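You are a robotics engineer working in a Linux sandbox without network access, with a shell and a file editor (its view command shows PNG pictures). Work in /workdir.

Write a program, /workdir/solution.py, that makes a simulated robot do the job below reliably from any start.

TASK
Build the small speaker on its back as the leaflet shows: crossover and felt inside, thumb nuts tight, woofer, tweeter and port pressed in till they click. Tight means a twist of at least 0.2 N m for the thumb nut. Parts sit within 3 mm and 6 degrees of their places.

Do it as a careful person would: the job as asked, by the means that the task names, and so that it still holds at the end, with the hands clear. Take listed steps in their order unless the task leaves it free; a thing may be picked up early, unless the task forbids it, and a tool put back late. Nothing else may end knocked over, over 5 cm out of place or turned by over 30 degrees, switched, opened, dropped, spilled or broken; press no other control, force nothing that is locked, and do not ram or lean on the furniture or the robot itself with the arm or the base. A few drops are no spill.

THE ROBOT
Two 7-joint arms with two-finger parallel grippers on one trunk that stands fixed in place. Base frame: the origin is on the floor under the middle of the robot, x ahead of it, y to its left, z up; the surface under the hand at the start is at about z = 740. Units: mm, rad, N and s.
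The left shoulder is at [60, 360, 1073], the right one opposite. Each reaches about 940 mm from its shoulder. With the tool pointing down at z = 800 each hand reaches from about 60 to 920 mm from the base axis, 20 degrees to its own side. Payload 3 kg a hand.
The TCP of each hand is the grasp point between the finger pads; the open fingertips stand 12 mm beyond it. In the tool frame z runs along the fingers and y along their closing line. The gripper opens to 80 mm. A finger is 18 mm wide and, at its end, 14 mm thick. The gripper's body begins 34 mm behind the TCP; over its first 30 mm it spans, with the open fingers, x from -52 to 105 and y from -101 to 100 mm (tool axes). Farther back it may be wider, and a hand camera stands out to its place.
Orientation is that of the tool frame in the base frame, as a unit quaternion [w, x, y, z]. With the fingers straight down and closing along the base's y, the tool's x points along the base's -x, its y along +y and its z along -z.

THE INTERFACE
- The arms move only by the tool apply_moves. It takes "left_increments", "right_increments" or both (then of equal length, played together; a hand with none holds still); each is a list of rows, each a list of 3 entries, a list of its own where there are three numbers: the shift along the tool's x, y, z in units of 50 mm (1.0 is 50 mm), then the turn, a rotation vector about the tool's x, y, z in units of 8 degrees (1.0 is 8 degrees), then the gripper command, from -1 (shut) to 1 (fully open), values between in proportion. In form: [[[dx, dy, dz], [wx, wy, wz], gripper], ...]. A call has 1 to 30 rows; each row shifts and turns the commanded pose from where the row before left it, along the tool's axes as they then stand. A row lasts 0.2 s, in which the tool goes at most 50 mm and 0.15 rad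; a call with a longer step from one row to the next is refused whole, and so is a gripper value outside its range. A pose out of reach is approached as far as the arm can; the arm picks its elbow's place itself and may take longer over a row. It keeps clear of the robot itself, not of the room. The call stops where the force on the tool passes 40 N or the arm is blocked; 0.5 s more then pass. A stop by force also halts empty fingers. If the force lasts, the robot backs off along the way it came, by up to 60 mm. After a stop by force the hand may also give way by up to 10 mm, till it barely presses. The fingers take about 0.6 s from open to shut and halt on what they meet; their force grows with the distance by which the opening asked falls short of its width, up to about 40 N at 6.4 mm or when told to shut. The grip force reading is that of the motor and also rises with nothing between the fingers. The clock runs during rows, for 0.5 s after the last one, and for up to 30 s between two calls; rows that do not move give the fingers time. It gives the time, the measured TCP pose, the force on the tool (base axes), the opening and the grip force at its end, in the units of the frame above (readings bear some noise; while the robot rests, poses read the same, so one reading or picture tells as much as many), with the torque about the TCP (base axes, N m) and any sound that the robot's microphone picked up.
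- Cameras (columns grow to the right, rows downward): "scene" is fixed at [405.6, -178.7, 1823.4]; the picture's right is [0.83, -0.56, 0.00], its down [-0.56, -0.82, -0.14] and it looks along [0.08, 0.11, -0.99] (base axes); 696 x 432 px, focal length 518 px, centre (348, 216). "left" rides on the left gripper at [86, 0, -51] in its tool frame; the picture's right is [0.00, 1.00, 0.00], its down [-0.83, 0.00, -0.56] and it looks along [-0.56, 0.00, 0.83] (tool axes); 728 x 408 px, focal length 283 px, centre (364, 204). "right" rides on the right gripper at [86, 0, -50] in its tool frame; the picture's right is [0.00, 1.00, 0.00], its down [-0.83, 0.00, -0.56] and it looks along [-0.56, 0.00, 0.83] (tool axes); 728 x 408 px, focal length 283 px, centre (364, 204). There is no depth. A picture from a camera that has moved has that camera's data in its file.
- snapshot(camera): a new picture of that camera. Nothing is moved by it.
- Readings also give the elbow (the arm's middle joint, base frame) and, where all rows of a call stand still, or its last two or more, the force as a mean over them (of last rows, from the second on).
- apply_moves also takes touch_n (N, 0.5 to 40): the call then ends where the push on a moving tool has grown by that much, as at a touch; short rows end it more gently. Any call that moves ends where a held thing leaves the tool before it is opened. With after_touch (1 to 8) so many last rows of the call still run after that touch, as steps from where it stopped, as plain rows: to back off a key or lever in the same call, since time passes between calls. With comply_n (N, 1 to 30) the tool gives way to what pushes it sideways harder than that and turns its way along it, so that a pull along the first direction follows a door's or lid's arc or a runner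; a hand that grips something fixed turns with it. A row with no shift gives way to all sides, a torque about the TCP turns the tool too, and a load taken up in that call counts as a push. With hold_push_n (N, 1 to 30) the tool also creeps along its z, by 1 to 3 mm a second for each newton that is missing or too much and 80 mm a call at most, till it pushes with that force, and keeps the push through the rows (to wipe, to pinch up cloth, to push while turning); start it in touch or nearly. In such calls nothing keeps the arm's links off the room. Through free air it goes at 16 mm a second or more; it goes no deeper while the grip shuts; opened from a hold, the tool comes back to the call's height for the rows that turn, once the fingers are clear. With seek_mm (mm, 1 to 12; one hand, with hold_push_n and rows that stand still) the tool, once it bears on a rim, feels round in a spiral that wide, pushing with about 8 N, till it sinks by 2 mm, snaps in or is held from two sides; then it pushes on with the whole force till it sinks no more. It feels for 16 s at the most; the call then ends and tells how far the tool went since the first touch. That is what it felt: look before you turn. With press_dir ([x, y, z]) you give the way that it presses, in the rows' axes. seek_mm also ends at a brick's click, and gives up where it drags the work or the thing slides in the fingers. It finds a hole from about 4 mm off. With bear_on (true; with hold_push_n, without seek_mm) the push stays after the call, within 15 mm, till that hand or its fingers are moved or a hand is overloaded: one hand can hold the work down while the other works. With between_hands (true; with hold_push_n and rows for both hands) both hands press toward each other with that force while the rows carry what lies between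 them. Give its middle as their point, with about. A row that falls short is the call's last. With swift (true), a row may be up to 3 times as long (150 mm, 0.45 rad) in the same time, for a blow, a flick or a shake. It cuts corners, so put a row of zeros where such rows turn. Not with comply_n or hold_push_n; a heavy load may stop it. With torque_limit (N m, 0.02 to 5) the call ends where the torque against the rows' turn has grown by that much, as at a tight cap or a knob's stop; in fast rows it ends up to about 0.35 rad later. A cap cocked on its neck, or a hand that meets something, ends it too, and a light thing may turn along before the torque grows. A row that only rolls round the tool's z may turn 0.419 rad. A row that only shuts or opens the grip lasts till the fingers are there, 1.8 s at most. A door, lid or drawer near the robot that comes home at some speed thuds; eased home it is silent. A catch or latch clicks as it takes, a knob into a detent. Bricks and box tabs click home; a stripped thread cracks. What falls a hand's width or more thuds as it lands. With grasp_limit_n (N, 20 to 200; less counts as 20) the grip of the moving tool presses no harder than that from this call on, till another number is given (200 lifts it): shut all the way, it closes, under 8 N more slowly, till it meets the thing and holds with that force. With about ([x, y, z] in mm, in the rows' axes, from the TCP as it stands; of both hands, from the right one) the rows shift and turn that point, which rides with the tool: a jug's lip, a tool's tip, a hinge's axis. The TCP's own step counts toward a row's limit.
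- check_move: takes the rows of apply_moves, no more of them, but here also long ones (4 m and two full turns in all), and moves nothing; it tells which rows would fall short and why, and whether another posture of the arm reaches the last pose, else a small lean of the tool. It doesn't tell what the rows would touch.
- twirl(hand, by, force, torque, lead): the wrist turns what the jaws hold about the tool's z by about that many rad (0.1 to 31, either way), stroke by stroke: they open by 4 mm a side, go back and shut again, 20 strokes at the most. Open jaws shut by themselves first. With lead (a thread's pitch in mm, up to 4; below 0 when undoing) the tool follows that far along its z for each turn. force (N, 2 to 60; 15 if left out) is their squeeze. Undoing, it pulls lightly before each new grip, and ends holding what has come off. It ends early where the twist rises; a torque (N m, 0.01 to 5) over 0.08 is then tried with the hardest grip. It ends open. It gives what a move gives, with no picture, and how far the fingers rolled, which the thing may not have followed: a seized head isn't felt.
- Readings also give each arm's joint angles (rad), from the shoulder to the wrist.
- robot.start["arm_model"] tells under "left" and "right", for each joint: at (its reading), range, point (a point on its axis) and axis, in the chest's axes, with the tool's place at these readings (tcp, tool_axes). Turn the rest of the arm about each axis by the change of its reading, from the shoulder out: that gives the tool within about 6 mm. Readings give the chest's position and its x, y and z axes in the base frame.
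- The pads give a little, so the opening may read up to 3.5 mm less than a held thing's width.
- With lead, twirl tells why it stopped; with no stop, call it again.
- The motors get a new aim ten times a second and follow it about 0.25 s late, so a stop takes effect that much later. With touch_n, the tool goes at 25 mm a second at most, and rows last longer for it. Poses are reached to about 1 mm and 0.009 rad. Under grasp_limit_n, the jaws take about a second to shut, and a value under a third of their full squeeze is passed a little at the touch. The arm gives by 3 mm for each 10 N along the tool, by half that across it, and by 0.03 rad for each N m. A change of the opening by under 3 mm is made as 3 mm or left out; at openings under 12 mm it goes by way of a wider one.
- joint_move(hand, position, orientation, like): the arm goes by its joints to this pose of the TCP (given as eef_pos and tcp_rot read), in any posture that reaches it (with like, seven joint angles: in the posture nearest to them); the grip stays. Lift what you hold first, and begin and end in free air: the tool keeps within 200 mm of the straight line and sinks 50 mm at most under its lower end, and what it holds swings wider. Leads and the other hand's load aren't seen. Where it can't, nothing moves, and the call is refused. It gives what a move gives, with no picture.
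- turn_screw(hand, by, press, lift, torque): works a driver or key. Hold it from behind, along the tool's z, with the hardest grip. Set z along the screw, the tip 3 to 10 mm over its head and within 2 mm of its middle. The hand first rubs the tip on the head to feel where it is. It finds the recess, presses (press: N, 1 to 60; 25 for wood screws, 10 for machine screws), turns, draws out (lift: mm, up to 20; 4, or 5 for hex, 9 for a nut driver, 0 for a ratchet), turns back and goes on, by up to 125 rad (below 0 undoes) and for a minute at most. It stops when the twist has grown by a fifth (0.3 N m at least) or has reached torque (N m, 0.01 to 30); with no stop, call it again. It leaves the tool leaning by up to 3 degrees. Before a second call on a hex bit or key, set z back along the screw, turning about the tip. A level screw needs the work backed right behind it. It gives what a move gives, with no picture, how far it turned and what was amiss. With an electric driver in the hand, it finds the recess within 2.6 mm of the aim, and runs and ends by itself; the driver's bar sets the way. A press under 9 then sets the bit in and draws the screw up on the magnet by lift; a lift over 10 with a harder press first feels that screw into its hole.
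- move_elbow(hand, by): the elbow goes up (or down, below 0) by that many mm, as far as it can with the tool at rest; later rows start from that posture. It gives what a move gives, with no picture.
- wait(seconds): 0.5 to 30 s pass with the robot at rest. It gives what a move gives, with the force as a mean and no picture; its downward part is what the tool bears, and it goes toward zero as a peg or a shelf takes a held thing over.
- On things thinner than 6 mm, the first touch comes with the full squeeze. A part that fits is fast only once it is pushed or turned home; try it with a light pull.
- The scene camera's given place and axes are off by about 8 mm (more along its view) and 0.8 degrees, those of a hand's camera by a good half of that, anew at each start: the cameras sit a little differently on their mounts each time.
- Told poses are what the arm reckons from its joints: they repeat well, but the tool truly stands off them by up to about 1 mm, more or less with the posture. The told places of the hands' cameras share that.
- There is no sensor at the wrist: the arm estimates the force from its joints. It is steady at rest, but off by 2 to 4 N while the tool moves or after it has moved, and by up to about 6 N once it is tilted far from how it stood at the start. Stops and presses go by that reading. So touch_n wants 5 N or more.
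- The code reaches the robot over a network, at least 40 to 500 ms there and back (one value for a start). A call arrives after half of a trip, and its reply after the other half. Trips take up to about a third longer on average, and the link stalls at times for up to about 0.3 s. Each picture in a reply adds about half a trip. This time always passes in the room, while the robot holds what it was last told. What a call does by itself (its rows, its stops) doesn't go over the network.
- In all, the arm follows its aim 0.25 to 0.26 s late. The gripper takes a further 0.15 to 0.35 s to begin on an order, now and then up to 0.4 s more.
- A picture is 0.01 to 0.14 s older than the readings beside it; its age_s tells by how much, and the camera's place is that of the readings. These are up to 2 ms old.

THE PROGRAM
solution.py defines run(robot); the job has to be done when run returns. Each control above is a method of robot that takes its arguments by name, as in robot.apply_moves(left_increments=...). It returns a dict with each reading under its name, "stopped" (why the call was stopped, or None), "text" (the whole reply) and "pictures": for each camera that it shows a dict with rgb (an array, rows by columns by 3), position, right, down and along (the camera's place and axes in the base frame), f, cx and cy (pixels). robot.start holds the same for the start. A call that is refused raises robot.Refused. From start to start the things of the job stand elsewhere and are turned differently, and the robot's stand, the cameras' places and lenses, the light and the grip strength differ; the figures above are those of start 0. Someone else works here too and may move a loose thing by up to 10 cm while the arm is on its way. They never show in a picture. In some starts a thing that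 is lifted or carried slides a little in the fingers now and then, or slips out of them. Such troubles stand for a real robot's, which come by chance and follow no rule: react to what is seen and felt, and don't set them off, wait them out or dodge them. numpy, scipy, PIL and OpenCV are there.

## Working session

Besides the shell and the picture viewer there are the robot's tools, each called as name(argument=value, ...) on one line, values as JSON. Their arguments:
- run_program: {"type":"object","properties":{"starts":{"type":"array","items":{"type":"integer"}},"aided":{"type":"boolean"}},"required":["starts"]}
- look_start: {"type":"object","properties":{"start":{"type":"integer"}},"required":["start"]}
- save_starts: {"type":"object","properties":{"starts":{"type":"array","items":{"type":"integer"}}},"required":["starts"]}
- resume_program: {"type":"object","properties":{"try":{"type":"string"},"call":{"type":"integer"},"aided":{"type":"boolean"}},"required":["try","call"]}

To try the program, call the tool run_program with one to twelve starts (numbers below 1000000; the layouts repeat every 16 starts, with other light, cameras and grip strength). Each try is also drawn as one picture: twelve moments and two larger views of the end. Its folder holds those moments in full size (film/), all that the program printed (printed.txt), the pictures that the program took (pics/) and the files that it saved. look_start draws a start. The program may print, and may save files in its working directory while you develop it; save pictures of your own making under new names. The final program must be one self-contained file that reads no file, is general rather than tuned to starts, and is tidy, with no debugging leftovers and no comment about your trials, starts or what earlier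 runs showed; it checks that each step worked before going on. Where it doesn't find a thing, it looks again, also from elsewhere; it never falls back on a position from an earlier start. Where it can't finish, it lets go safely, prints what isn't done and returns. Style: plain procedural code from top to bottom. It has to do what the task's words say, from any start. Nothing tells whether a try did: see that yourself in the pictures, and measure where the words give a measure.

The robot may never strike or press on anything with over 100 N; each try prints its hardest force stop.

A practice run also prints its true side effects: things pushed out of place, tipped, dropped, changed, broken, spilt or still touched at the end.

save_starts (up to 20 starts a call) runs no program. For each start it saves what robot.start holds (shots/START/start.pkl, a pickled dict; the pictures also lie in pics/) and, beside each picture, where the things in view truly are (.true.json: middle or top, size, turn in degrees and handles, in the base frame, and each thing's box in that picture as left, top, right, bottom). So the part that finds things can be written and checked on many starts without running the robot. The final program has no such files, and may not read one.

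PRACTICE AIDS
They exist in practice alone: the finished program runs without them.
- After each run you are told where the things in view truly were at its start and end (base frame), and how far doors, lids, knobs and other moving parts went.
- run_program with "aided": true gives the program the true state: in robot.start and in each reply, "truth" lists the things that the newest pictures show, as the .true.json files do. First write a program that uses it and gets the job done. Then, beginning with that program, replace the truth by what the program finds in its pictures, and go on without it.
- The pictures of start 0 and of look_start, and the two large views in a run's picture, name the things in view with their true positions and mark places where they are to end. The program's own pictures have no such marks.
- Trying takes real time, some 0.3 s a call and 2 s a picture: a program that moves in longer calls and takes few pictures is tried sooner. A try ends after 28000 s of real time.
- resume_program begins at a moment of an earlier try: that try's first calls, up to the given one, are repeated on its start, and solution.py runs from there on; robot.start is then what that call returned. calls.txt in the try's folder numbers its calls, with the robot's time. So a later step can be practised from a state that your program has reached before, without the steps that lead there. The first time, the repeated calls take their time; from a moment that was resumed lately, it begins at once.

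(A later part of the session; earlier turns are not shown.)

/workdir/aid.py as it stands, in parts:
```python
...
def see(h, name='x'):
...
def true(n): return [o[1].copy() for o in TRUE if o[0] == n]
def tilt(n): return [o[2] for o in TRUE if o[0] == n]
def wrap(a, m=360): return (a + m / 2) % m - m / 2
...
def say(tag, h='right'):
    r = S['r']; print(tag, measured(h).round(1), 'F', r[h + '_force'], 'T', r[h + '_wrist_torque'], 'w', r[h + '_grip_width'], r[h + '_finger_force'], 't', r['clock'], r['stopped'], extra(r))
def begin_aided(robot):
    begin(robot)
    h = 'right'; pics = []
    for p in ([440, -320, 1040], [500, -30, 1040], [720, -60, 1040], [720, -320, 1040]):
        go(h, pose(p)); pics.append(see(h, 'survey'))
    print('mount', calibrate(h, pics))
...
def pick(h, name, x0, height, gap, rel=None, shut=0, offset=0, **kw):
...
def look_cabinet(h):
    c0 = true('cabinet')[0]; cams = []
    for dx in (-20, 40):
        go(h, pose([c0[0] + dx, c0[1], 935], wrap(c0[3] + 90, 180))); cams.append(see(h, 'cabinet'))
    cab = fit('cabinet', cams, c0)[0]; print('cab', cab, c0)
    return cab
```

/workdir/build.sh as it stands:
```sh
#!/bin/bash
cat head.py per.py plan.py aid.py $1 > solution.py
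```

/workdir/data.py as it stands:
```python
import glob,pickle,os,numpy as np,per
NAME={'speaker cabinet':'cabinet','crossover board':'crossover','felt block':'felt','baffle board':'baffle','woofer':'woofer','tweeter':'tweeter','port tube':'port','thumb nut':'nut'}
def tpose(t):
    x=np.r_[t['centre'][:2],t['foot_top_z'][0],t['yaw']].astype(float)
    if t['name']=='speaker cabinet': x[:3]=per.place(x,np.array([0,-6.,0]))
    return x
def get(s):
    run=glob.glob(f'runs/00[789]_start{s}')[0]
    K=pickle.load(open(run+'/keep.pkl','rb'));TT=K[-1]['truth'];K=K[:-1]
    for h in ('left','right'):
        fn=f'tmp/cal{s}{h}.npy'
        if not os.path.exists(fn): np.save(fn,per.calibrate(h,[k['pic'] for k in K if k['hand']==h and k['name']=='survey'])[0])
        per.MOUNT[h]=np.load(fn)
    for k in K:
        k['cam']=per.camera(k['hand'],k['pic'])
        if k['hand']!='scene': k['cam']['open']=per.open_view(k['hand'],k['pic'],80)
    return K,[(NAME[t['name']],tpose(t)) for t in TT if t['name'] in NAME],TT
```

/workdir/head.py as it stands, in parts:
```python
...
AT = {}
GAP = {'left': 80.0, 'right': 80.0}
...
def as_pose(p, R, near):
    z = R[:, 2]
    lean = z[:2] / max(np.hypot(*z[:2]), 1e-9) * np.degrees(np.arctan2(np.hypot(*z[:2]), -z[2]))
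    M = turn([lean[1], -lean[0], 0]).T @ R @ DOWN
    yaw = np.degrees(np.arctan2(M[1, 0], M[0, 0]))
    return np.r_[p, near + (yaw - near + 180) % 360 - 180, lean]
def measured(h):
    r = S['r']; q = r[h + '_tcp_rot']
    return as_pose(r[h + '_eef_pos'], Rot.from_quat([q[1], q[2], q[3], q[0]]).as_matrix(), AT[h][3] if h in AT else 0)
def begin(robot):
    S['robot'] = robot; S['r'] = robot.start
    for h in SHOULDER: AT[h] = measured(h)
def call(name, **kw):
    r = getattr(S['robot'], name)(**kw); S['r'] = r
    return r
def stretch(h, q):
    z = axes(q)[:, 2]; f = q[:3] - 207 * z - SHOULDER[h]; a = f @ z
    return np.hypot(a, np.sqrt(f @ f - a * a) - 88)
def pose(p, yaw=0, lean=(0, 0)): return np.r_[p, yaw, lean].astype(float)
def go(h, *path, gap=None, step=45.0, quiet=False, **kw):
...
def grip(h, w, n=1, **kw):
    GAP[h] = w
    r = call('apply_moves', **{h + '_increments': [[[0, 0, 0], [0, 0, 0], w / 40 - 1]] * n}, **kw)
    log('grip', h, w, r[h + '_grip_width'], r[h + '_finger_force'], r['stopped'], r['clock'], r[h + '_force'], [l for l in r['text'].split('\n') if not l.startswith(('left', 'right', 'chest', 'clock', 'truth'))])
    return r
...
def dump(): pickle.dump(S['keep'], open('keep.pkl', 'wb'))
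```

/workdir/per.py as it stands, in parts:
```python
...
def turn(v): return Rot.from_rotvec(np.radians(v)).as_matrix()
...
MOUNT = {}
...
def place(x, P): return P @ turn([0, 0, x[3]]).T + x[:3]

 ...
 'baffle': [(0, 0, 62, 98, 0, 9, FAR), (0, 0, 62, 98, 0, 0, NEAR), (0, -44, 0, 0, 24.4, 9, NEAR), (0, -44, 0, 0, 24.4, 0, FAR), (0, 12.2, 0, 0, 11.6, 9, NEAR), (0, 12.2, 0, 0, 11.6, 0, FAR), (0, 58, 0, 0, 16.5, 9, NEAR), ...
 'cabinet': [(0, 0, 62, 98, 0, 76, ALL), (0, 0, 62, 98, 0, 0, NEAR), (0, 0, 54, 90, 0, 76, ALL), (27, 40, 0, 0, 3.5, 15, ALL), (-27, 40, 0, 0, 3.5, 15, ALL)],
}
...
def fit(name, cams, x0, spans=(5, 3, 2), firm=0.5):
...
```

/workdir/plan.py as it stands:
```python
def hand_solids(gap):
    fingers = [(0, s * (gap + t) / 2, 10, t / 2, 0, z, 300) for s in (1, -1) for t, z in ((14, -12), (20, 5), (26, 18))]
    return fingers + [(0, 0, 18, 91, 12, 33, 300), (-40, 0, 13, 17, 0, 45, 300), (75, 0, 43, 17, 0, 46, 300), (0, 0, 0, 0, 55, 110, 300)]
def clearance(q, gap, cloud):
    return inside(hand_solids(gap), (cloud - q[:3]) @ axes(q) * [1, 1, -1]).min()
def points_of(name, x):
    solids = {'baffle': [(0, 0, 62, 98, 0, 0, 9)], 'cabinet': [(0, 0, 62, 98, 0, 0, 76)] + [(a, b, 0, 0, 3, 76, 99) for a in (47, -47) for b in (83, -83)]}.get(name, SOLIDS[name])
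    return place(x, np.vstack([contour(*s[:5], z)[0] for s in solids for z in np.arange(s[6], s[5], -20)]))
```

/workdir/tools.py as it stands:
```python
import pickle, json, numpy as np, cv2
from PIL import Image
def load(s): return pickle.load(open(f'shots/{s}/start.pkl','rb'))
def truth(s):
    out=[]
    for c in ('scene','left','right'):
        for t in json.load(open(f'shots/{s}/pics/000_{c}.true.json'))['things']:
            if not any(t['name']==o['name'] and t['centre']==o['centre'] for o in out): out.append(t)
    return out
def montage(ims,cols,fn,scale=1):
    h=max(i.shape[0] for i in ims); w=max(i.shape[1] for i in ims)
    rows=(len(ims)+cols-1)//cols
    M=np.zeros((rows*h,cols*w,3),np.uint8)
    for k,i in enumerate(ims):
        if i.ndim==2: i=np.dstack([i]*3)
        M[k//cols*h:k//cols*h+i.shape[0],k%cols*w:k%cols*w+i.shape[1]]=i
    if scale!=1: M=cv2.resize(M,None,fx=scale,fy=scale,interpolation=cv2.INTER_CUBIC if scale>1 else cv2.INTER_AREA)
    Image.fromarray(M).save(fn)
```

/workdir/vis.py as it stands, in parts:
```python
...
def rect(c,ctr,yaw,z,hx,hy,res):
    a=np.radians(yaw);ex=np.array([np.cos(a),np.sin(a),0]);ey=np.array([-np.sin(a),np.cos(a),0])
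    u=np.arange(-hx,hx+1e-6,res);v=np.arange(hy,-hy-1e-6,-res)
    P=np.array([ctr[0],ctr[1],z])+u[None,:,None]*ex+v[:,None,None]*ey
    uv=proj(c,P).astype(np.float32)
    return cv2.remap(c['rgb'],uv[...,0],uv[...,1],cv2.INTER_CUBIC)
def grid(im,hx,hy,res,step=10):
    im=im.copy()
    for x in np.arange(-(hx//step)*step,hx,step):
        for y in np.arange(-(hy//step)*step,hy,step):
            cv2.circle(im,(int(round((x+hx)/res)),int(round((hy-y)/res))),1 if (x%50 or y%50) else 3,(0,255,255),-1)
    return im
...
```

run_program(starts=[0], aided=true)

```text
start 0: the program ran to its end; ended at 52 s after 38 calls; force stops 0; side effects: none; picture: runs/011_start0/film.png
truly, at the start (base frame, mm): speaker cabinet middle [621.0, -91.0, 789.0], turned -89.0 degrees; crossover board middle [608.0, 63.0, 754.0], turned 95.0 degrees; felt block middle [777.0, 34.0, 753.0], turned -25.0 degrees; baffle board middle [713.0, -259.0, 766.0], turned -102.0 degrees; woofer middle [779.0, -108.0, 759.0], turned -8.0 degrees; tweeter middle [688.0, 144.0, 752.0], turned -95.0 degrees; port tube middle [375.0, 70.0, 758.0], turned 104.0 degrees; thumb nut middle [699.0, 58.0, 747.0], turned 177.0 degrees; thumb nut middle [491.0, -257.0, 747.0], turned -178.0 degrees; thumb nut middle [478.0, -179.0, 747.0], turned -108.0 degrees; thumb nut middle [566.0, -258.0, 747.0], turned 108.0 degrees; metal valve middle [703.0, 245.0, 779.0], turned -90.0 degrees; transformer module middle [765.0, 245.0, 780.0], turned -90.0 degrees; short glass valve middle [641.0, 305.0, 788.0], turned -90.0 degrees; tall glass valve middle [765.0, 305.0, 802.0], turned -90.0 degrees; transformer module middle [703.0, 305.0, 775.0], turned -90.0 degrees
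truly, at the end (base frame, mm): speaker cabinet middle [621.0, -91.0, 789.0], turned -90.0 degrees; crossover board middle [643.0, -89.0, 773.0], turned 90.0 degrees; felt block middle [777.0, 34.0, 753.0], turned -25.0 degrees; baffle board middle [713.0, -259.0, 766.0], turned -102.0 degrees; woofer middle [779.0, -108.0, 759.0], turned -8.0 degrees; tweeter middle [688.0, 144.0, 752.0], turned -95.0 degrees; port tube middle [375.0, 70.0, 758.0], turned 104.0 degrees; thumb nut middle [699.0, 58.0, 747.0], turned 177.0 degrees; thumb nut middle [491.0, -257.0, 747.0], turned -178.0 degrees; thumb nut middle [478.0, -179.0, 747.0], turned -108.0 degrees; thumb nut middle [566.0, -258.0, 747.0], turned 108.0 degrees; baffle rest middle [692.0, -255.0, 751.0], turned -102.0 degrees; lamp lens middle [572.0, 234.0, 754.0], turned -90.0 degrees; leaflet middle [934.0, -100.0, 873.0], turned -90.0 degrees; control knob middle [572.0, 375.0, 754.0], turned -90.0 degrees; control knob middle [572.0, 328.0, 754.0], turned -90.0 degrees
mount (array([ 0.38, -1.72,  3.58, -0.01,  0.02,  0.1 ]), np.float64(0.981211161219939), np.float64(-0.25202759849501377), np.float64(0.1522946549058807))
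cab [614.44 -90.48 739.2  -89.64] [615.  -91.1 740.  -89. ]
pick crossover -85.0 11.2 stretch 612
  seen [-0.44 -0.53 -0.16 -0.38] [-0.58 -0.06 -0.15 -0.35]
  grip [608.3  62.9 769.7 -85.6   0.1   0.1] F [-1.9, 2.0, -0.2] T [0.02, -0.18, -0.11] w 23.4 39.9 t 27.3 None ["right joints allow a turn about the tool's z of: [0.349, -6.283]"]
  held [  0.06   0.65 -29.8 ] -179.9174063994132 w 23.4 [0]
over [654.7 -91.  815.2 -89.8   0.   -0.2] F [0.3, 1.3, -1.2] T [0.07, 0.06, 0.11] w 23.4 39.9 t 30.9 None ["right joints allow a turn about the tool's z of: [0.524, -6.109]"]
touch [654.3 -89.8 795.1 -89.8   0.1   0.1] F [0.1, 1.1, 0.2] T [0.24, -0.07, 0.04] w 23.4 39.8 t 33.6 stopped in row 5 (right hand): the force on the tool changed by as much as was asked; the commanded pose now lies on the row's line, as far along as the tool got ["right joints allow a turn about the tool's z of: [0.524, -6.109]", "stopped in row 5 (right hand): the force on the tool changed by as much as was asked; the commanded pose now lies on the row's line, as far along as the tool got"]
[array([655., -89., 765.,  90.])] [0]
open [654.2 -89.8 795.  -89.8   0.1   0.1] F [-0.3, 1.2, 0.2] T [0.24, -0.07, 0.03] w 40.5 0.3 t 35.0 None ["right joints allow a turn about the tool's z of: [0.524, -6.109]"]
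[array([643., -89., 752.,  91.])] [23] [array([615. , -91.1, 740. , -89. ])]
touch [572.9 -91.3 783.1   0.3   0.1  -0.1] F [-1.0, 1.4, 0.6] T [-0.06, -0.1, 0.09] w 50.4 0.0 t 42.9 stopped in row 11 (right hand): the force on the tool changed by as much as was asked; the commanded pose now lies on the row's line, as far along as the tool got ["right joints allow a turn about the tool's z of: [2.269, -4.712]", "stopped in row 11 (right hand): the force on the tool changed by as much as was asked; the commanded pose now lies on the row's line, as far along as the tool got"]
open [572.  -91.  784.1   0.3   0.    0. ] F [-1.8, 0.3, -0.5] T [0.26, -0.19, 0.07] w 55.6 0.1 t 49.3 None ["right joints allow a turn about the tool's z of: [2.269, -4.712]"]
```

```bash
cd /workdir && cat > show.py <<'E'
import sys,pickle,glob,numpy as np,cv2
from tools import montage
run=glob.glob(f'runs/{sys.argv[1]}*')[0]
K=[k for k in pickle.load(open(run+'/keep.pkl','rb')) if 'pic' in k]
print([(i,k['name']) for i,k in enumerate(K)])
idx=[int(a) for a in sys.argv[2].split(',')]
sc=float(sys.argv[3]) if len(sys.argv)>3 else 1
crop=[int(a) for a in sys.argv[4].split(',')] if len(sys.argv)>4 else [0,728,0,408]
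montage([K[i]['pic']['rgb'][crop[2]:crop[3],crop[0]:crop[1]] for i in idx],2 if len(idx)>1 else 1,'tmp/a.png',sc)
E
python show.py 011 8,9,10,11,12,13; tail -5 runs/011*/log.txt
```

```text
[(0, 'survey'), (1, 'survey'), (2, 'survey'), (3, 'survey'), (4, 'cabinet'), (5, 'cabinet'), (6, 'crossover'), (7, 'crossover'), (8, 'crossover held'), (9, 'over'), (10, 'over'), (11, 'in'), (12, 'in'), (13, 'after'), (14, 'after')]
go right [571.4 -90.8 776.    0.4   0.    0. ] err [ 1.5 -0.5  7.1 -0.   0.1 -0.1] stopped in row 11 (right hand): the force on the tool changed by as much as was asked; the commanded pose now lies on the row's line, as far along as the tool got F [-1.0, 1.4, 0.6] w 50.4 t 42.9 elb [263.0, -227.8, 1292.1] [0.623, 0.581, -0.131, 2.087, 0.152, 0.482, 0.374] ["stopped in row 11 (right hand): the force on the tool changed by as much as was asked; the commanded pose now lies on the row's line, as far along as the tool got"]
go right [572.9 -91.3 784.6   0.3   0.1  -0.1] err [-1.3  0.7 -0.6  0.1 -0.1 -0. ] None F [-0.7, 1.0, -1.6] w 50.4 t 43.7 elb [262.0, -228.1, 1292.8] [0.627, 0.578, -0.131, 2.091, 0.152, 0.483, 0.375] []
grip right 70 55.6 0.1 None 49.3 [-1.8, 0.3, -0.5] []
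grip right 50 50.5 0.1 None 50.5 [-0.3, 0.9, -0.7] []
go right [571.4 -90.8 900.    0.4   0.    0. ] err [-1.3 -0.2 -0.3 -0.   0.1  0. ] None F [0.6, 2.0, -1.2] w 50.5 t 51.6 elb [209.9, -262.9, 1347.0] [0.653, 0.325, -0.171, 2.121, 0.084, 0.702, 0.422] []
```

View /workdir/tmp/a.png

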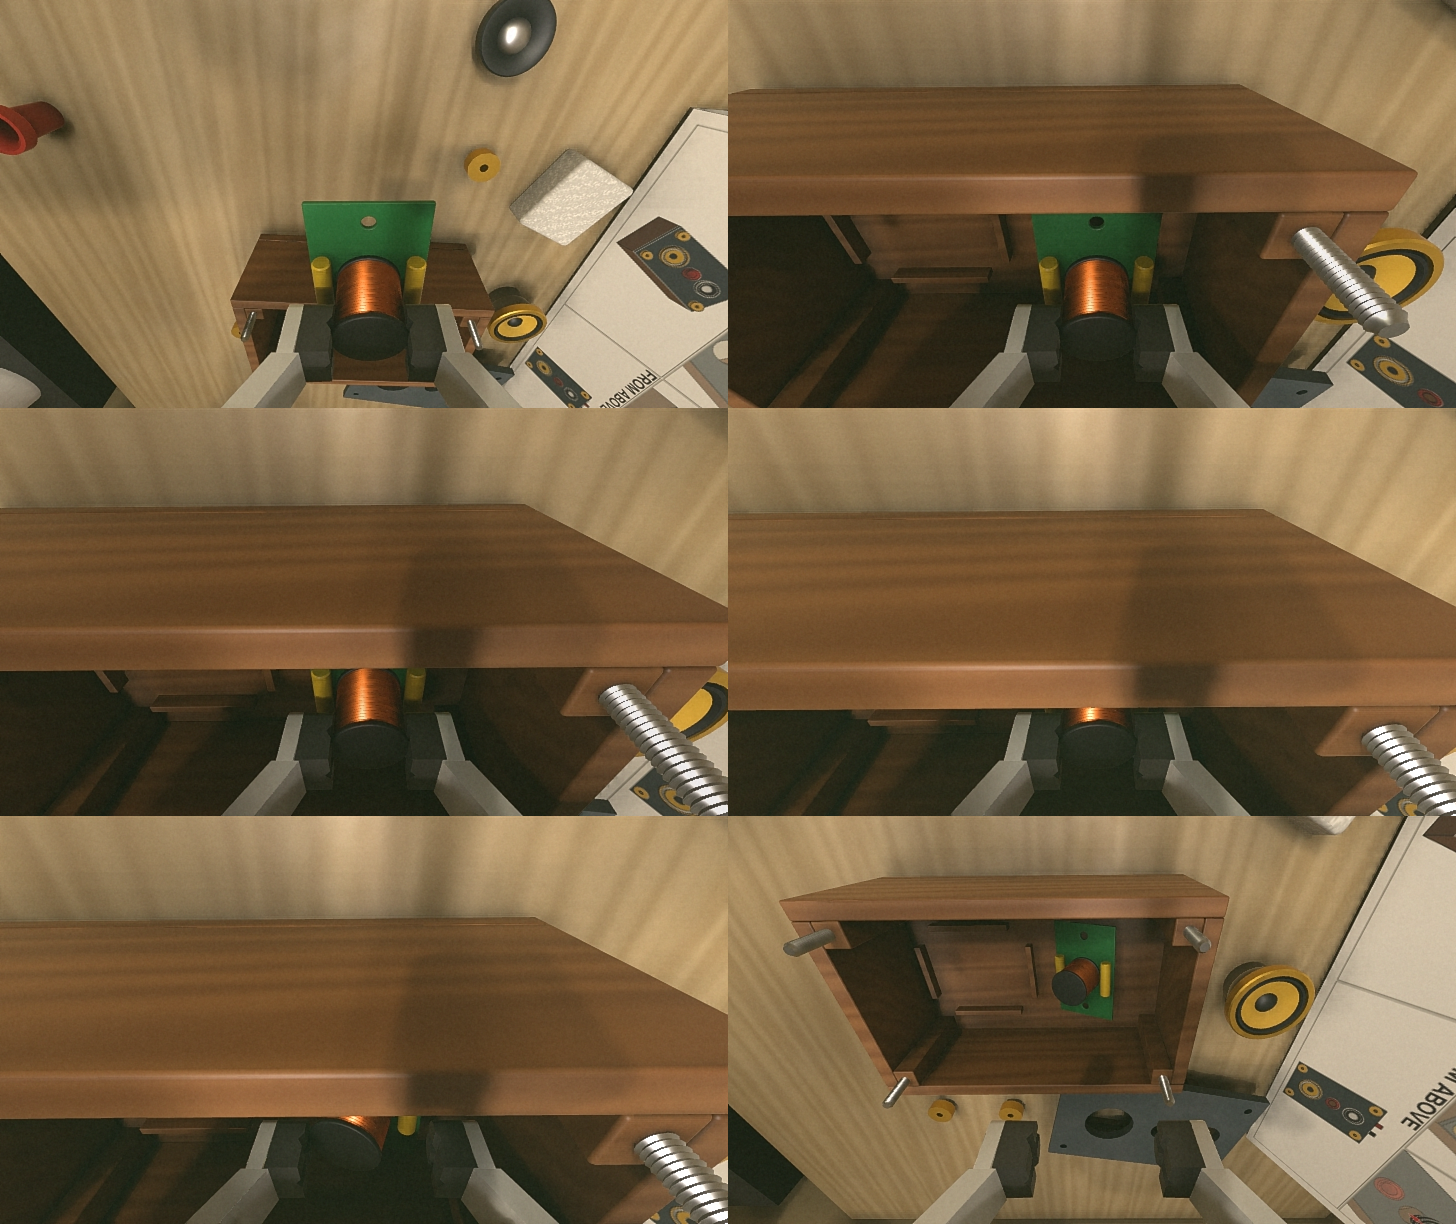

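```bash
cd /workdir && cat runs/011*/calls.txt | cut -c1-150 | sed -n 18,32p; cat runs/011*/log.txt | cut -c1-110
cat > e2.py <<'E'
def run(robot):
    begin(robot); h='right'; GAP[h]=0; MOUNT[h]=np.array([ 0.38, -1.72,  3.58, -0.01,  0.02,  0.1 ])
    say('start')
    r = call('apply_moves', right_increments=[[[0,0,0],[0,0,0],-1]]*3, hold_push_n=8, seek_mm=4); say('seek')
    AT[h]=measured(h)
    see(h, 'in'); print(true('crossover'), tilt('crossover'))
    grip(h, 40); say('open'); see(h, 'in')
    go(h, AT[h]+[0,0,110,0,0,0]); c=see(h, 'after'); print(true('crossover'), tilt('crossover'), true('cabinet'))
    print('cmd', AT[h], c['tcp'])
    for d in ([.5,0,0],[.5,0,0],[.5,0,0],[-.5,0,0],[-.5,0,0],[-.5,0,0],[0,.5,0],[0,.5,0],[0,.5,0],[0,-.5,0],[0,-.5,0],[0,-.5,0],[0,0,-10],[0,0,-10],[0,0,-10],[0,0,10]):
        go(h, AT[h]+np.r_[d,0,0,0]); c=see(h); print(d, as_pose(c['tcp'],c['tool'],AT[h][3])-AT[h], (measured(h)-AT[h])[:3])
    call('wait',seconds=2); c=see(h); print(d, as_pose(c['tcp'],c['tool'],AT[h][3])-AT[h], (measured(h)-AT[h])[:3])
    dump()
E
./build.sh e2.py
```

```text
18 25.6 s apply_moves
19 27.3 s apply_moves
20 28.7 s apply_moves
21 28.8 s snapshot
22 30.9 s apply_moves
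23 30.9 s snapshot
24 31.8 s apply_moves
25 31.9 s snapshot
26 33.6 s apply_moves
27 33.7 s snapshot
28 35.0 s apply_moves
29 35.1 s snapshot
30 36.4 s apply_moves
31 36.4 s snapshot
32 39.9 s apply_moves
go left [ 400.  400. 1080.    0.    0.    0.] err [ 0.9 -0.2 -0.2  0.   0.   0. ] None F [-0.1, -0.8, -1.5] w 
go right [ 440. -320. 1040.    0.    0.    0.] err [-0.1 -0.4 -0.5  0.1  0.   0. ] None F [0.3, 1.7, -1.1] w 8
go right [ 500.  -30. 1040.    0.    0.    0.] err [ 0.6  0.   0.2 -0.1 -0.1  0. ] None F [-0.9, 1.7, -1.1] w 
go right [ 720.  -60. 1040.    0.    0.    0.] err [-0.1 -0.9  0.3  0.  -0.2  0.1] None F [-1.3, 2.7, -1.2] w 
go right [ 720. -320. 1040.    0.    0.    0.] err [-0.5 -1.1  0.2  0.   0.   0.2] None F [0.3, 2.9, -1.1] w 8
go right [595.  -91.1 935.    1.    0.    0. ] err [ 0.6 -1.1  0.1 -0.3  0.2 -0.1] None F [0.3, 1.4, 0.6] w 80
go right [655.  -91.1 935.    1.    0.    0. ] err [-0.2  0.2  0.7 -0.1  0.   0. ] None F [-0.7, 2.5, 0.0] w 8
go right [608.  63. 865. -85.   0.   0.] err [ 1.2 -0.3  0.5 -0.2  0.  -0.2] None F [-1.2, 0.9, -2.2] w 45.0 t
go right [607.6  62.5 795.  -85.4   0.    0. ] err [ 1.2 -0.3 -0.4 -0.2  0.1  0.1] None F [-0.1, 1.8, -0.1] w 
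go right [607.4  62.9 770.  -85.4   0.    0. ] err [ 1.1 -0.   0.1 -0.2  0.1  0.1] None F [-2.0, 2.1, -0.1] w 
grip right 0 23.4 39.9 None 27.3 [-1.9, 2.0, -0.2] []
go right [607.4  62.9 900.  -85.4   0.    0. ] err [ 0.4 -0.5  0.1 -0.2  0.1  0.1] None F [-0.9, 2.7, -1.3] w 
go right [653.8 -90.2 815.  -89.7   0.    0. ] err [ 0.9 -0.8  0.2 -0.1  0.  -0.2] None F [0.3, 1.3, -1.2] w 2
go right [653.8 -90.2 803.  -89.7   0.    0. ] err [ 0.8  0.7  0.6 -0.1  0.1  0.1] None F [0.2, 2.6, -0.5] w 2
go right [653.8 -90.2 776.  -89.7   0.    0. ] err [ 0.5  0.4 19.1 -0.1  0.1  0.1] stopped in row 5 (right han
grip right 40 40.5 0.3 None 35.0 [-0.3, 1.2, 0.2] []
go right [653.8 -90.2 900.  -89.7   0.    0. ] err [ 0.3 -0.2 -0.1 -0.1  0.1  0.2] None F [-1.0, 1.5, -0.8] w 
go right [571.4 -90.8 830.    0.4   0.    0. ] err [ 0.7 -0.4 -0.1 -0.   0.   0. ] None F [-0.6, 1.4, 0.5] w 5
go right [571.4 -90.8 776.    0.4   0.    0. ] err [ 1.5 -0.5  7.1 -0.   0.1 -0.1] stopped in row 11 (right ha
go right [572.9 -91.3 784.6   0.3   0.1  -0.1] err [-1.3  0.7 -0.6  0.1 -0.1 -0. ] None F [-0.7, 1.0, -1.6] w 
grip right 70 55.6 0.1 None 49.3 [-1.8, 0.3, -0.5] []
grip right 50 50.5 0.1 None 50.5 [-0.3, 0.9, -0.7] []
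go right [571.4 -90.8 900.    0.4   0.    0. ] err [-1.3 -0.2 -0.3 -0.   0.1  0. ] None F [0.6, 2.0, -1.2] w 5
```

resume_program(try="011_start0", call=26, aided=true)

```text
start 0: the program ran to its end; ended at 65 s after 40 calls; force stops 0; side effects: none; picture: runs/012_start0/film.png
truly, at the start (base frame, mm): speaker cabinet middle [621.0, -91.0, 789.0], turned -89.0 degrees; crossover board middle [608.0, 63.0, 754.0], turned 95.0 degrees; felt block middle [777.0, 34.0, 753.0], turned -25.0 degrees; baffle board middle [713.0, -259.0, 766.0], turned -102.0 degrees; woofer middle [779.0, -108.0, 759.0], turned -8.0 degrees; tweeter middle [688.0, 144.0, 752.0], turned -95.0 degrees; port tube middle [375.0, 70.0, 758.0], turned 104.0 degrees; thumb nut middle [699.0, 58.0, 747.0], turned 177.0 degrees; thumb nut middle [491.0, -257.0, 747.0], turned -178.0 degrees; thumb nut middle [478.0, -179.0, 747.0], turned -108.0 degrees; thumb nut middle [566.0, -258.0, 747.0], turned 108.0 degrees; metal valve middle [703.0, 245.0, 779.0], turned -90.0 degrees; transformer module middle [765.0, 245.0, 780.0], turned -90.0 degrees; short glass valve middle [641.0, 305.0, 788.0], turned -90.0 degrees; tall glass valve middle [765.0, 305.0, 802.0], turned -90.0 degrees; transformer module middle [703.0, 305.0, 775.0], turned -90.0 degrees
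truly, at the end (base frame, mm): speaker cabinet middle [622.0, -91.0, 789.0], turned -89.0 degrees; crossover board middle [662.0, -90.0, 770.0], turned 91.0 degrees; felt block middle [777.0, 34.0, 753.0], turned -25.0 degrees; baffle board middle [713.0, -259.0, 766.0], turned -102.0 degrees; woofer middle [779.0, -108.0, 759.0], turned -8.0 degrees; tweeter middle [688.0, 144.0, 752.0], turned -95.0 degrees; port tube middle [375.0, 70.0, 758.0], turned 104.0 degrees; thumb nut middle [699.0, 58.0, 747.0], turned 177.0 degrees; thumb nut middle [491.0, -257.0, 747.0], turned -178.0 degrees; thumb nut middle [566.0, -258.0, 747.0], turned 108.0 degrees; baffle rest middle [692.0, -255.0, 751.0], turned -102.0 degrees; leaflet middle [934.0, -100.0, 873.0], turned -90.0 degrees; metal valve middle [703.0, 245.0, 779.0], turned -90.0 degrees; lamp lens middle [572.0, 234.0, 754.0], turned -90.0 degrees; transformer module middle [765.0, 245.0, 780.0], turned -90.0 degrees; control knob middle [572.0, 375.0, 754.0], turned -90.0 degrees
start [654.4 -89.7 795.2 -89.8   0.1   0.1] F [0.1, 1.1, 0.2] T [0.24, -0.07, 0.04] w 23.4 40.0 t 33.6 stopped in row 5 (right hand): the force on the tool changed by as much as was asked; the commanded pose now lies on the row's line, as far along as the tool got ["right joints allow a turn about the tool's z of: [0.524, -6.109]", "stopped in row 5 (right hand): the force on the tool changed by as much as was asked; the commanded pose now lies on the row's line, as far along as the tool got"]
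seek [659.9 -90.5 785.8 -89.4   0.7   0.1] F [-2.0, 1.2, 1.1] T [0.03, -0.25, 0.15] w 23.4 39.8 t 43.7 stopped in row 3 (right hand): it sank and bears again, or is held from two sides; the commanded pose is now the measured one ["right joints allow a turn about the tool's z of: [0.524, -6.109]", 'the right tool went since the first touch: [5.1, -0.9, -9.5]', 'stopped in row 3 (right hand): it sank and bears again, or is held from two sides; the commanded pose is now the measured one']
[array([661., -90., 756.,  91.])] [1]
open [659.6 -90.4 785.7 -89.4   0.7   0.1] F [-3.0, 0.9, 0.1] T [0.03, -0.29, 0.13] w 40.2 0.2 t 45.1 None ["right joints allow a turn about the tool's z of: [0.524, -6.109]"]
[array([662., -90., 756.,  91.])] [0] [array([616. , -91.1, 740. , -89. ])]
cmd [659.9  -90.5  895.8  -89.35   0.73   0.09] [660.06 -90.62 895.97]
[0.5, 0, 0] [-0.14 -0.24 -0.1   0.   -0.18 -0.14] [-0.3  0.1 -0.2]
[0.5, 0, 0] [ 0.85  0.07  0.09 -0.   -0.19 -0.13] [ 0.6  0.4 -0.2]
[0.5, 0, 0] [ 0.36  0.07  0.09  0.   -0.19 -0.13] [ 0.   0.4 -0.1]
[-0.5, 0, 0] [ 0.86  0.06  0.09  0.   -0.19 -0.14] [ 0.5  0.3 -0.1]
[-0.5, 0, 0] [ 0.42 -0.94 -0.3  -0.02 -0.2  -0.14] [ 0.6 -0.1 -0.3]
[-0.5, 0, 0] [ 0.36 -0.05  0.12 -0.01 -0.17 -0.16] [ 0.3  0.3 -0.3]
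[0, 0.5, 0] [ 0.46 -0.55  0.11 -0.01 -0.17 -0.15] [ 0.3 -0.3 -0.2]
[0, 0.5, 0] [ 0.68 -0.24 -0.01  0.01 -0.18 -0.14] [ 0.6 -0.1 -0.3]
[0, 0.5, 0] [ 0.69 -0.73 -0.02  0.01 -0.17 -0.13] [ 0.5 -0.6 -0.3]
[0, -0.5, 0] [ 0.69 -0.23 -0.02  0.01 -0.17 -0.13] [ 0.5 -0.1 -0.3]
[0, -0.5, 0] [ 0.69  0.27 -0.02  0.01 -0.17 -0.13] [ 0.5  0.4 -0.3]
[0, -0.5, 0] [ 0.27 -0.13  0.09  0.   -0.18 -0.13] [ 0.1  0.1 -0.2]
[0, 0, -10] [ 0.57 -0.03 -0.23  0.   -0.17 -0.13] [ 0.3  0.4 -0.4]
[0, 0, -10] [ 0.83  0.05  0.01 -0.02 -0.19 -0.15] [ 0.5  0.3 -0.4]
[0, 0, -10] [ 0.68 -0.13 -0.32  0.01 -0.18 -0.13] [ 0.4  0.1 -0.7]
[0, 0, 10] [ 0.3  -0.24  0.3  -0.02 -0.21 -0.14] [ 0.4  0.1 -0.2]
[0, 0, 10] [ 0.51 -0.34  0.2  -0.02 -0.21 -0.14] [0.5 0.1 0. ]
```

```bash
cd /workdir && python - <<'E'
from vis import *; from tools import *; import per,data
ims=[]
for z in (748,756,765):
  acc=[]
  for s in (16,17,18,20,21):
    K,T,_=data.get(s)
    x0=[x for n,x in T if n=='cabinet'][0]
    cams=[k['cam'] for k in K if k['name']=='cabinet']
    x=per.fit('cabinet',cams,x0)[0]
    acc.append(rect(cams[0],x,x[3],z,66,102,0.25).astype(float))
  im=np.mean(acc,0); im=np.clip(255*(im/160)**.7,0,255).astype(np.uint8)
  ims.append(grid(im,66,102,.25))
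montage(ims,3,'tmp/a.png')
E
```

```text
(no output)
```

View /workdir/tmp/a.png

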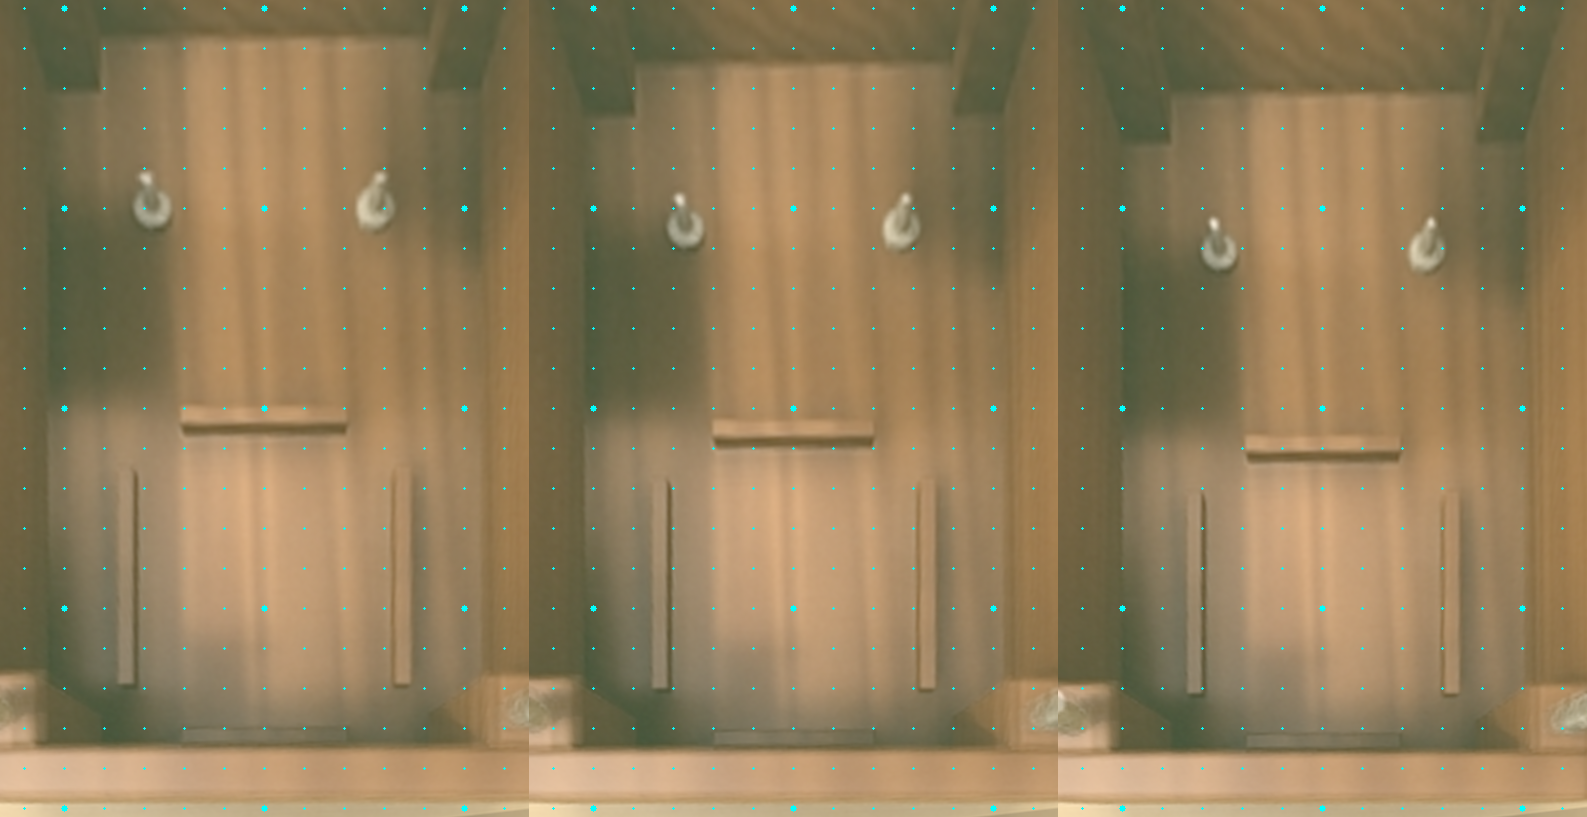

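```bash
cd /workdir && sed -i 's/(27, 40, 0, 0, 3.5, 15, ALL), (-27, 40, 0, 0, 3.5, 15, ALL)/(27, 46, 0, 0, 4.5, 16, NEAR), (-27, 46, 0, 0, 4.5, 16, NEAR)/' per.py
python - <<'E'
import data,numpy as np
from head import *
import head
for s in range(16,32):
    K,T,TT=data.get(s)
    l=[t for t in TT if t['name']=='leaflet'][0]
    print(s-16,'leaf',int(l['centre'][0]-96.5),int(l['centre'][1]),' '.join('%s(%d,%d,%d)%s'%(n[:3],x[0],x[1],x[3],'*%d'%stretch('right',pose([x[0],x[1],765])) if stretch('right',pose([x[0],x[1],765]))>700 else '') for n,x in sorted(T,key=lambda t:t[0])))
E
```

```text
0 leaf 837 -100 baf(713,-260,-102) cab(615,-91,-89) cro(608,63,95) fel(777,33,-25)*736 nut(699,57,177) nut(491,-257,-178) nut(478,-179,-108) nut(566,-258,108) por(375,70,104) twe(688,144,-95)*724 woo(779,-109,-8)
1 leaf 928 -180 baf(773,-375,-87) cab(719,-219,-91) cro(500,-131,-111) fel(848,-83,-93)*754 nut(881,53,37)*837 nut(577,-182,-57) nut(830,-485,-113) nut(536,-281,-15) por(592,65,73) twe(744,56,80)*719 woo(741,-36,60)
2 leaf 825 -60 baf(633,-276,-89) cab(642,-94,-93) cro(455,-1,-101) fel(764,30,-78)*723 nut(663,9,-78) nut(668,89,-166) nut(786,-200,-159) nut(459,-103,-42) por(602,100,158) twe(725,124,-107)*741 woo(524,130,177)
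3 leaf 927 -155 baf(782,-316,-91) cab(787,-143,74) cro(867,5,-108)*804 fel(568,-18,-88) nut(519,72,9) nut(736,8,-153) nut(643,-315,44) nut(578,-378,-93) por(556,-121,68) twe(773,104,-50)*769 woo(680,96,10)
4 leaf 837 -100 baf(591,-308,-85) cab(637,-86,-85) cro(795,-139,-100) fel(718,125,-162)*736 nut(542,-202,-136) nut(787,12,137)*735 nut(409,-174,-169) nut(459,-37,14) por(698,49,72) twe(625,104,-32) woo(435,44,-49)
5 leaf 823 -166 baf(642,-293,-91) cab(673,-117,-96) cro(488,18,-119) fel(710,98,174)*714 nut(562,-1,31) nut(780,-2,85)*723 nut(378,-235,170) nut(509,-177,131) por(449,-155,-29) twe(810,97,166)*796 woo(597,120,-95)
6 leaf 937 -100 baf(805,-268,-88) cab(795,-118,86) cro(528,-49,139) fel(834,54,-97)*796 nut(580,-245,-152) nut(774,138,-167)*789 nut(801,-409,164) nut(619,-4,92) por(619,144,-52) twe(700,151,-58)*737 woo(744,23,-22)*703
7 leaf 837 -100 baf(596,-235,-89) cab(667,-61,-82) cro(437,-50,80) fel(918,185,72)*933 nut(459,68,108) nut(601,105,-140) nut(754,-308,-116) nut(678,-415,-22) por(440,116,91) twe(519,-6,-109) woo(725,80,51)*716
8 leaf 885 -202 baf(750,-360,-115) cab(694,-158,-93) cro(655,103,-5) fel(783,0,-155)*726 nut(544,-174,71) nut(674,7,-90) nut(572,-402,43) nut(587,-258,-76) por(772,95,122)*763 twe(561,32,-66) woo(481,-56,-161)
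9 leaf 837 -100 baf(686,-306,-90) cab(631,-109,-88) cro(473,-139,80) fel(562,50,156) nut(779,-119,152) nut(675,49,-10) nut(468,-286,-61) nut(764,-208,-31) por(450,47,4) twe(823,164,-136)*843 woo(769,56,-74)*740
10 leaf 806 -80 baf(665,-315,-79) cab(619,-105,-92) cro(585,150,95) fel(698,158,-79)*740 nut(471,-20,2) nut(761,1,86)*707 nut(532,-206,-21) nut(446,-291,-73) por(468,69,83) twe(761,78,81)*745 woo(670,41,155)
11 leaf 827 3 baf(704,-292,-87) cab(672,-108,-81) cro(403,-86,166) fel(770,89,-96)*758 nut(693,137,-69)*723 nut(523,72,-106) nut(481,-41,-146) nut(554,-290,-41) por(484,-97,-165) twe(584,87,-22) woo(672,61,23)
12 leaf 830 -143 baf(699,-303,-103) cab(659,-125,-90) cro(426,12,-139) fel(568,28,-84) nut(578,-308,80) nut(496,-158,160) nut(533,-308,-164) nut(469,-248,178) por(772,22,25)*727 twe(913,115,-144)*894 woo(688,95,-50)
13 leaf 837 -100 baf(631,-268,-103) cab(650,-83,-97) cro(634,120,161) fel(763,45,-101)*730 nut(415,-83,-171) nut(472,-75,44) nut(807,-71,86)*720 nut(430,-163,3) por(524,56,-106) twe(871,176,89)*889 woo(411,86,-173)
14 leaf 837 -200 baf(690,-405,-80) cab(662,-210,-90) cro(655,-67,-95) fel(757,-62,-71) nut(503,-285,118) nut(481,-64,119) nut(448,-419,108) nut(438,-202,89) por(428,-44,75) twe(718,29,140) woo(628,40,59)
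15 leaf 887 -150 baf(693,-318,-87) cab(734,-142,-98) cro(533,-210,-124) fel(825,-5,-81)*762 nut(550,-102,89) nut(656,66,50) nut(518,-343,22) nut(693,-444,131) por(781,99,-73)*773 twe(741,-10,73) woo(501,19,66)
```

```bash
cd /workdir && cat >> aid.py <<'E'
def still(h, n=3): return {h + '_increments': [[[0, 0, 0], [0, 0, 0], GAP[h] / 40 - 1]] * n}
def seek(h, push=8, mm=4):
    call('apply_moves', **still(h), hold_push_n=push, seek_mm=mm); say('  seek', h); AT[h] = measured(h)
def report(*names): print('  truth', [(n, [x.tolist() for x in true(n)], tilt(n)) for n in names])
def up(h, z=900): go(h, np.r_[AT[h][:2], z, AT[h][3], 0, 0])
E
cat > e1.py <<'E'
def run(robot):
    begin(robot)
    go('left', pose([400, 400, 1080]))
    begin_aided(robot)
    h = 'right'
    cab = look_cabinet(h)
    off, dyaw = pick(h, 'crossover', true('crossover')[0], 30, 45, (0, 90, 180, 270))
    tgt = place(cab, np.array([0, 46., 0])); yaw = wrap(cab[3] - dyaw + 45, 180) - 45
    if yaw > 45: yaw -= 180
    p = tgt - turn([0, 0, yaw]) @ off
    go(h, pose([p[0], p[1], 900], yaw), pose([p[0], p[1], 805], yaw))
    go(h, pose([p[0], p[1], 780], yaw), touch_n=6, step=3); say('touch')
    if AT[h][2] + off[2] > 759: seek(h)
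    grip(h, 40); up(h); see(h, 'after'); report('crossover', 'cabinet')
    off, dyaw = pick(h, 'felt', true('felt')[0], 28, 75, (90, 270), shut=48)
    tgt = place(cab, np.array([0, -44., 0])); yaw = wrap(cab[3] - dyaw, 180)
    p = tgt - turn([0, 0, yaw]) @ off
    go(h, pose([p[0], p[1], 900], yaw), pose([p[0], p[1], 805], yaw))
    go(h, pose([p[0], p[1], 789], yaw), touch_n=6, step=5); say('touch'); see(h, 'in'); report('felt')
    grip(h, 60); say('open'); see(h, 'in'); report('felt')
    up(h); see(h, 'after'); report('felt')
    # baffle
    b0 = true('baffle')[0]; yaw = wrap(b0[3] + 90, 180) - 90
    p = place(b0, np.array([0, 11.4, 0]))
    go(h, pose([p[0], p[1], 900], yaw), gap=78); cams = [see(h, 'baffle')]
    go(h, pose([p[0], p[1], 840], yaw)); cams.append(see(h, 'baffle'))
    b = fit('baffle', cams, b0, firm=2)[0]; print('baffle', b, b0); yaw += b[3] - b0[3]
    p = place(b, np.array([0, 11.4, 0]))
    go(h, pose([p[0], p[1], 795], yaw))
    go(h, pose([p[0], p[1], 768], yaw), touch_n=8, step=6); say('down'); see(h, 'baffle')
    grip(h, 0); say('grip'); z0 = AT[h][2]
    up(h); cam = see(h, 'held'); report('baffle')
    bh = fit('baffle', [cam], b + [0, 0, 900 - z0, 0], firm=0.3)[0]
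    off = turn([0, 0, -yaw]) @ (bh[:3] - AT[h][:3]); dyaw = wrap(bh[3] - yaw); print('held', off, dyaw)
    yaw = wrap(cab[3] - dyaw); p = cab[:3] - turn([0, 0, yaw]) @ off
    go(h, pose([p[0], p[1], 900], yaw), pose([p[0], p[1], 852], yaw)); see(h, 'over')
    go(h, pose([p[0], p[1], 818], yaw), touch_n=6, step=3); say('touch'); see(h, 'over')
    if AT[h][2] + off[2] > 820: seek(h)
    see(h, 'in'); report('baffle', 'cabinet')
    grip(h, 78); up(h); see(h, 'after'); report('baffle', 'cabinet')
    # nut
    off, dyaw = pick(h, 'nut', true('nut')[0], 14, 45)
    yaw = 0; p = place(cab, np.array([47, -83., 0])) - turn([0, 0, yaw]) @ off
    go(h, pose([p[0], p[1], 900], yaw), pose([p[0], p[1], 862], yaw)); see(h, 'over')
    go(h, pose([p[0], p[1], 835], yaw), touch_n=6, step=2); say('touch'); see(h, 'over'); report('nut')
    dump()
E
./build.sh e1.py
```

```text
(no output)
```

run_program(starts=[14], aided=true)

```text
start 14: the program ran to its end; ended at 99 s after 71 calls; force stops 1, the hardest at 40 N; side effects: spk nut1 is still touched; picture: runs/013_start14/film.png
truly, at the start (base frame, mm): speaker cabinet middle [668.0, -210.0, 789.0], turned -90.0 degrees; crossover board middle [655.0, -67.0, 754.0], turned -95.0 degrees; felt block middle [757.0, -62.0, 753.0], turned -71.0 degrees; baffle board middle [690.0, -405.0, 766.0], turned -80.0 degrees; woofer middle [628.0, 40.0, 759.0], turned 59.0 degrees; tweeter middle [718.0, 29.0, 752.0], turned 140.0 degrees; port tube middle [428.0, -44.0, 758.0], turned 75.0 degrees; thumb nut middle [503.0, -285.0, 747.0], turned 118.0 degrees; thumb nut middle [481.0, -64.0, 747.0], turned 119.0 degrees; thumb nut middle [448.0, -419.0, 747.0], turned 108.0 degrees; thumb nut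 middle [438.0, -202.0, 747.0], turned 89.0 degrees; short glass valve middle [641.0, 205.0, 788.0], turned -90.0 degrees; metal valve middle [703.0, 145.0, 779.0], turned -90.0 degrees; transformer module middle [703.0, 205.0, 775.0], turned -90.0 degrees; control knob middle [572.0, 181.0, 754.0], turned -90.0 degrees; short glass valve middle [703.0, 265.0, 788.0], turned -90.0 degrees
truly, at the end (base frame, mm): speaker cabinet middle [711.0, -454.0, 818.0], turned -170.0 degrees; crossover board middle [719.0, -493.0, 797.0], turned -170.0 degrees; felt block middle [676.0, -206.0, 753.0], turned 180.0 degrees; baffle board middle [690.0, -405.0, 766.0], turned -80.0 degrees; woofer middle [628.0, 40.0, 759.0], turned 59.0 degrees; tweeter middle [718.0, 29.0, 752.0], turned 140.0 degrees; port tube middle [428.0, -44.0, 758.0], turned 75.0 degrees; thumb nut middle [581.0, -256.0, 828.0], turned 114.0 degrees; thumb nut middle [481.0, -64.0, 747.0], turned 119.0 degrees; thumb nut middle [448.0, -419.0, 747.0], turned 108.0 degrees; thumb nut middle [438.0, -202.0, 747.0], turned 89.0 degrees; baffle rest middle [669.0, -409.0, 751.0], turned -80.0 degrees; leaflet middle [934.0, -200.0, 873.0], turned -90.0 degrees; control knob middle [572.0, 275.0, 754.0], turned -90.0 degrees; lamp lens middle [572.0, 134.0, 754.0], turned -90.0 degrees; control knob middle [572.0, 228.0, 754.0], turned -90.0 degrees
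sured one F [-2.2, 0.3, -1.0] w 55.8 t 68.1 elb [316.1, -336.1, 1274.2] [0.173, 0.66, -0.255, 1.833, 0.262, 0.686, 1.157] ['stops so far: 1, the hardest at 40 N', 'stopped in row 2 (right hand): the force on the tool passed its limit at 40 N (the readings are from after the stop); the commanded pose is now the measured one']
down [ 702.3 -403.3  818.6  -79.7   -0.     0.5] F [-1.2, -0.3, -0.1] T [0.08, -0.12, -0.13] w 55.8 0.0 t 69.3 stopped in row 2 (right hand): the force on the tool changed by as much as was asked; the commanded pose now lies on the row's line, as far along as the tool got ["right joints allow a turn about the tool's z of: [1.222, -5.411]", 'stops so far: 1, the hardest at 40 N', "stopped in row 2 (right hand): the force on the tool changed by as much as was asked; the commanded pose now lies on the row's line, as far along as the tool got"]
grip [ 702.3 -403.3  818.6  -79.7   -0.     0.5] F [-1.1, -0.2, -0.4] T [0.09, -0.07, -0.1] w 55.0 41.3 t 71.3 None ["right joints allow a turn about the tool's z of: [1.222, -5.411]", 'stops so far: 1, the hardest at 40 N']
  truth [('baffle', [[690.0, -405.0, 762.0, -80.0]], [0])]
held [  2.63 -12.15 -59.62] -0.040777566596347015
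touch [ 675.7 -207.   817.6  -90.    -0.2    0. ] F [-0.7, -1.0, -1.7] T [0.02, 0.0, 0.13] w 55.0 41.2 t 78.7 None ["right joints allow a turn about the tool's z of: [0.873, -6.109]", 'stops so far: 1, the hardest at 40 N']
  truth [('baffle', [[690.0, -405.0, 762.0, -80.0]], [0]), ('cabinet', [[709.9581109339985, -448.09115348192677, 765.0, -170.0]], [2])]
  truth [('baffle', [[690.0, -405.0, 762.0, -80.0]], [0]), ('cabinet', [[709.9581109339985, -448.09115348192677, 765.0, -170.0]], [2])]
pick nut 0 12.0 stretch 378
  seen [ 0.73 -0.4  -0.    0.  ] [ 0.   -0.27  0.03 -4.2 ]
  grip [ 503.2 -285.5  754.    -0.1   -0.1   -0.1] F [0.2, -1.1, -0.3] T [0.23, 0.14, 0.08] w 22.3 45.1 t 91.4 None ["right joints allow a turn about the tool's z of: [2.793, -4.712]", 'stops so far: 1, the hardest at 40 N']
  held [ -0.25  -0.7  -14.18] 113.86370024976515 w 22.3 [0, 0, 0, 0]
touch [ 580.9 -256.3  835.3   -0.1   -0.    -0.1] F [0.3, -0.1, -0.5] T [-0.03, 0.24, 0.12] w 22.3 44.5 t 98.5 None ["right joints allow a turn about the tool's z of: [2.618, -4.538]", 'stops so far: 1, the hardest at 40 N']
  truth [('nut', [[503.0, -285.0, 886.0, 114.0], [581.0, -256.0, 821.0, 114.0], [481.0, -64.0, 740.0, 119.0], [448.0, -419.0, 740.0, 108.0], [438.0, -202.0, 740.0, 89.0]], [0, 0, 0, 0, 0])]
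```

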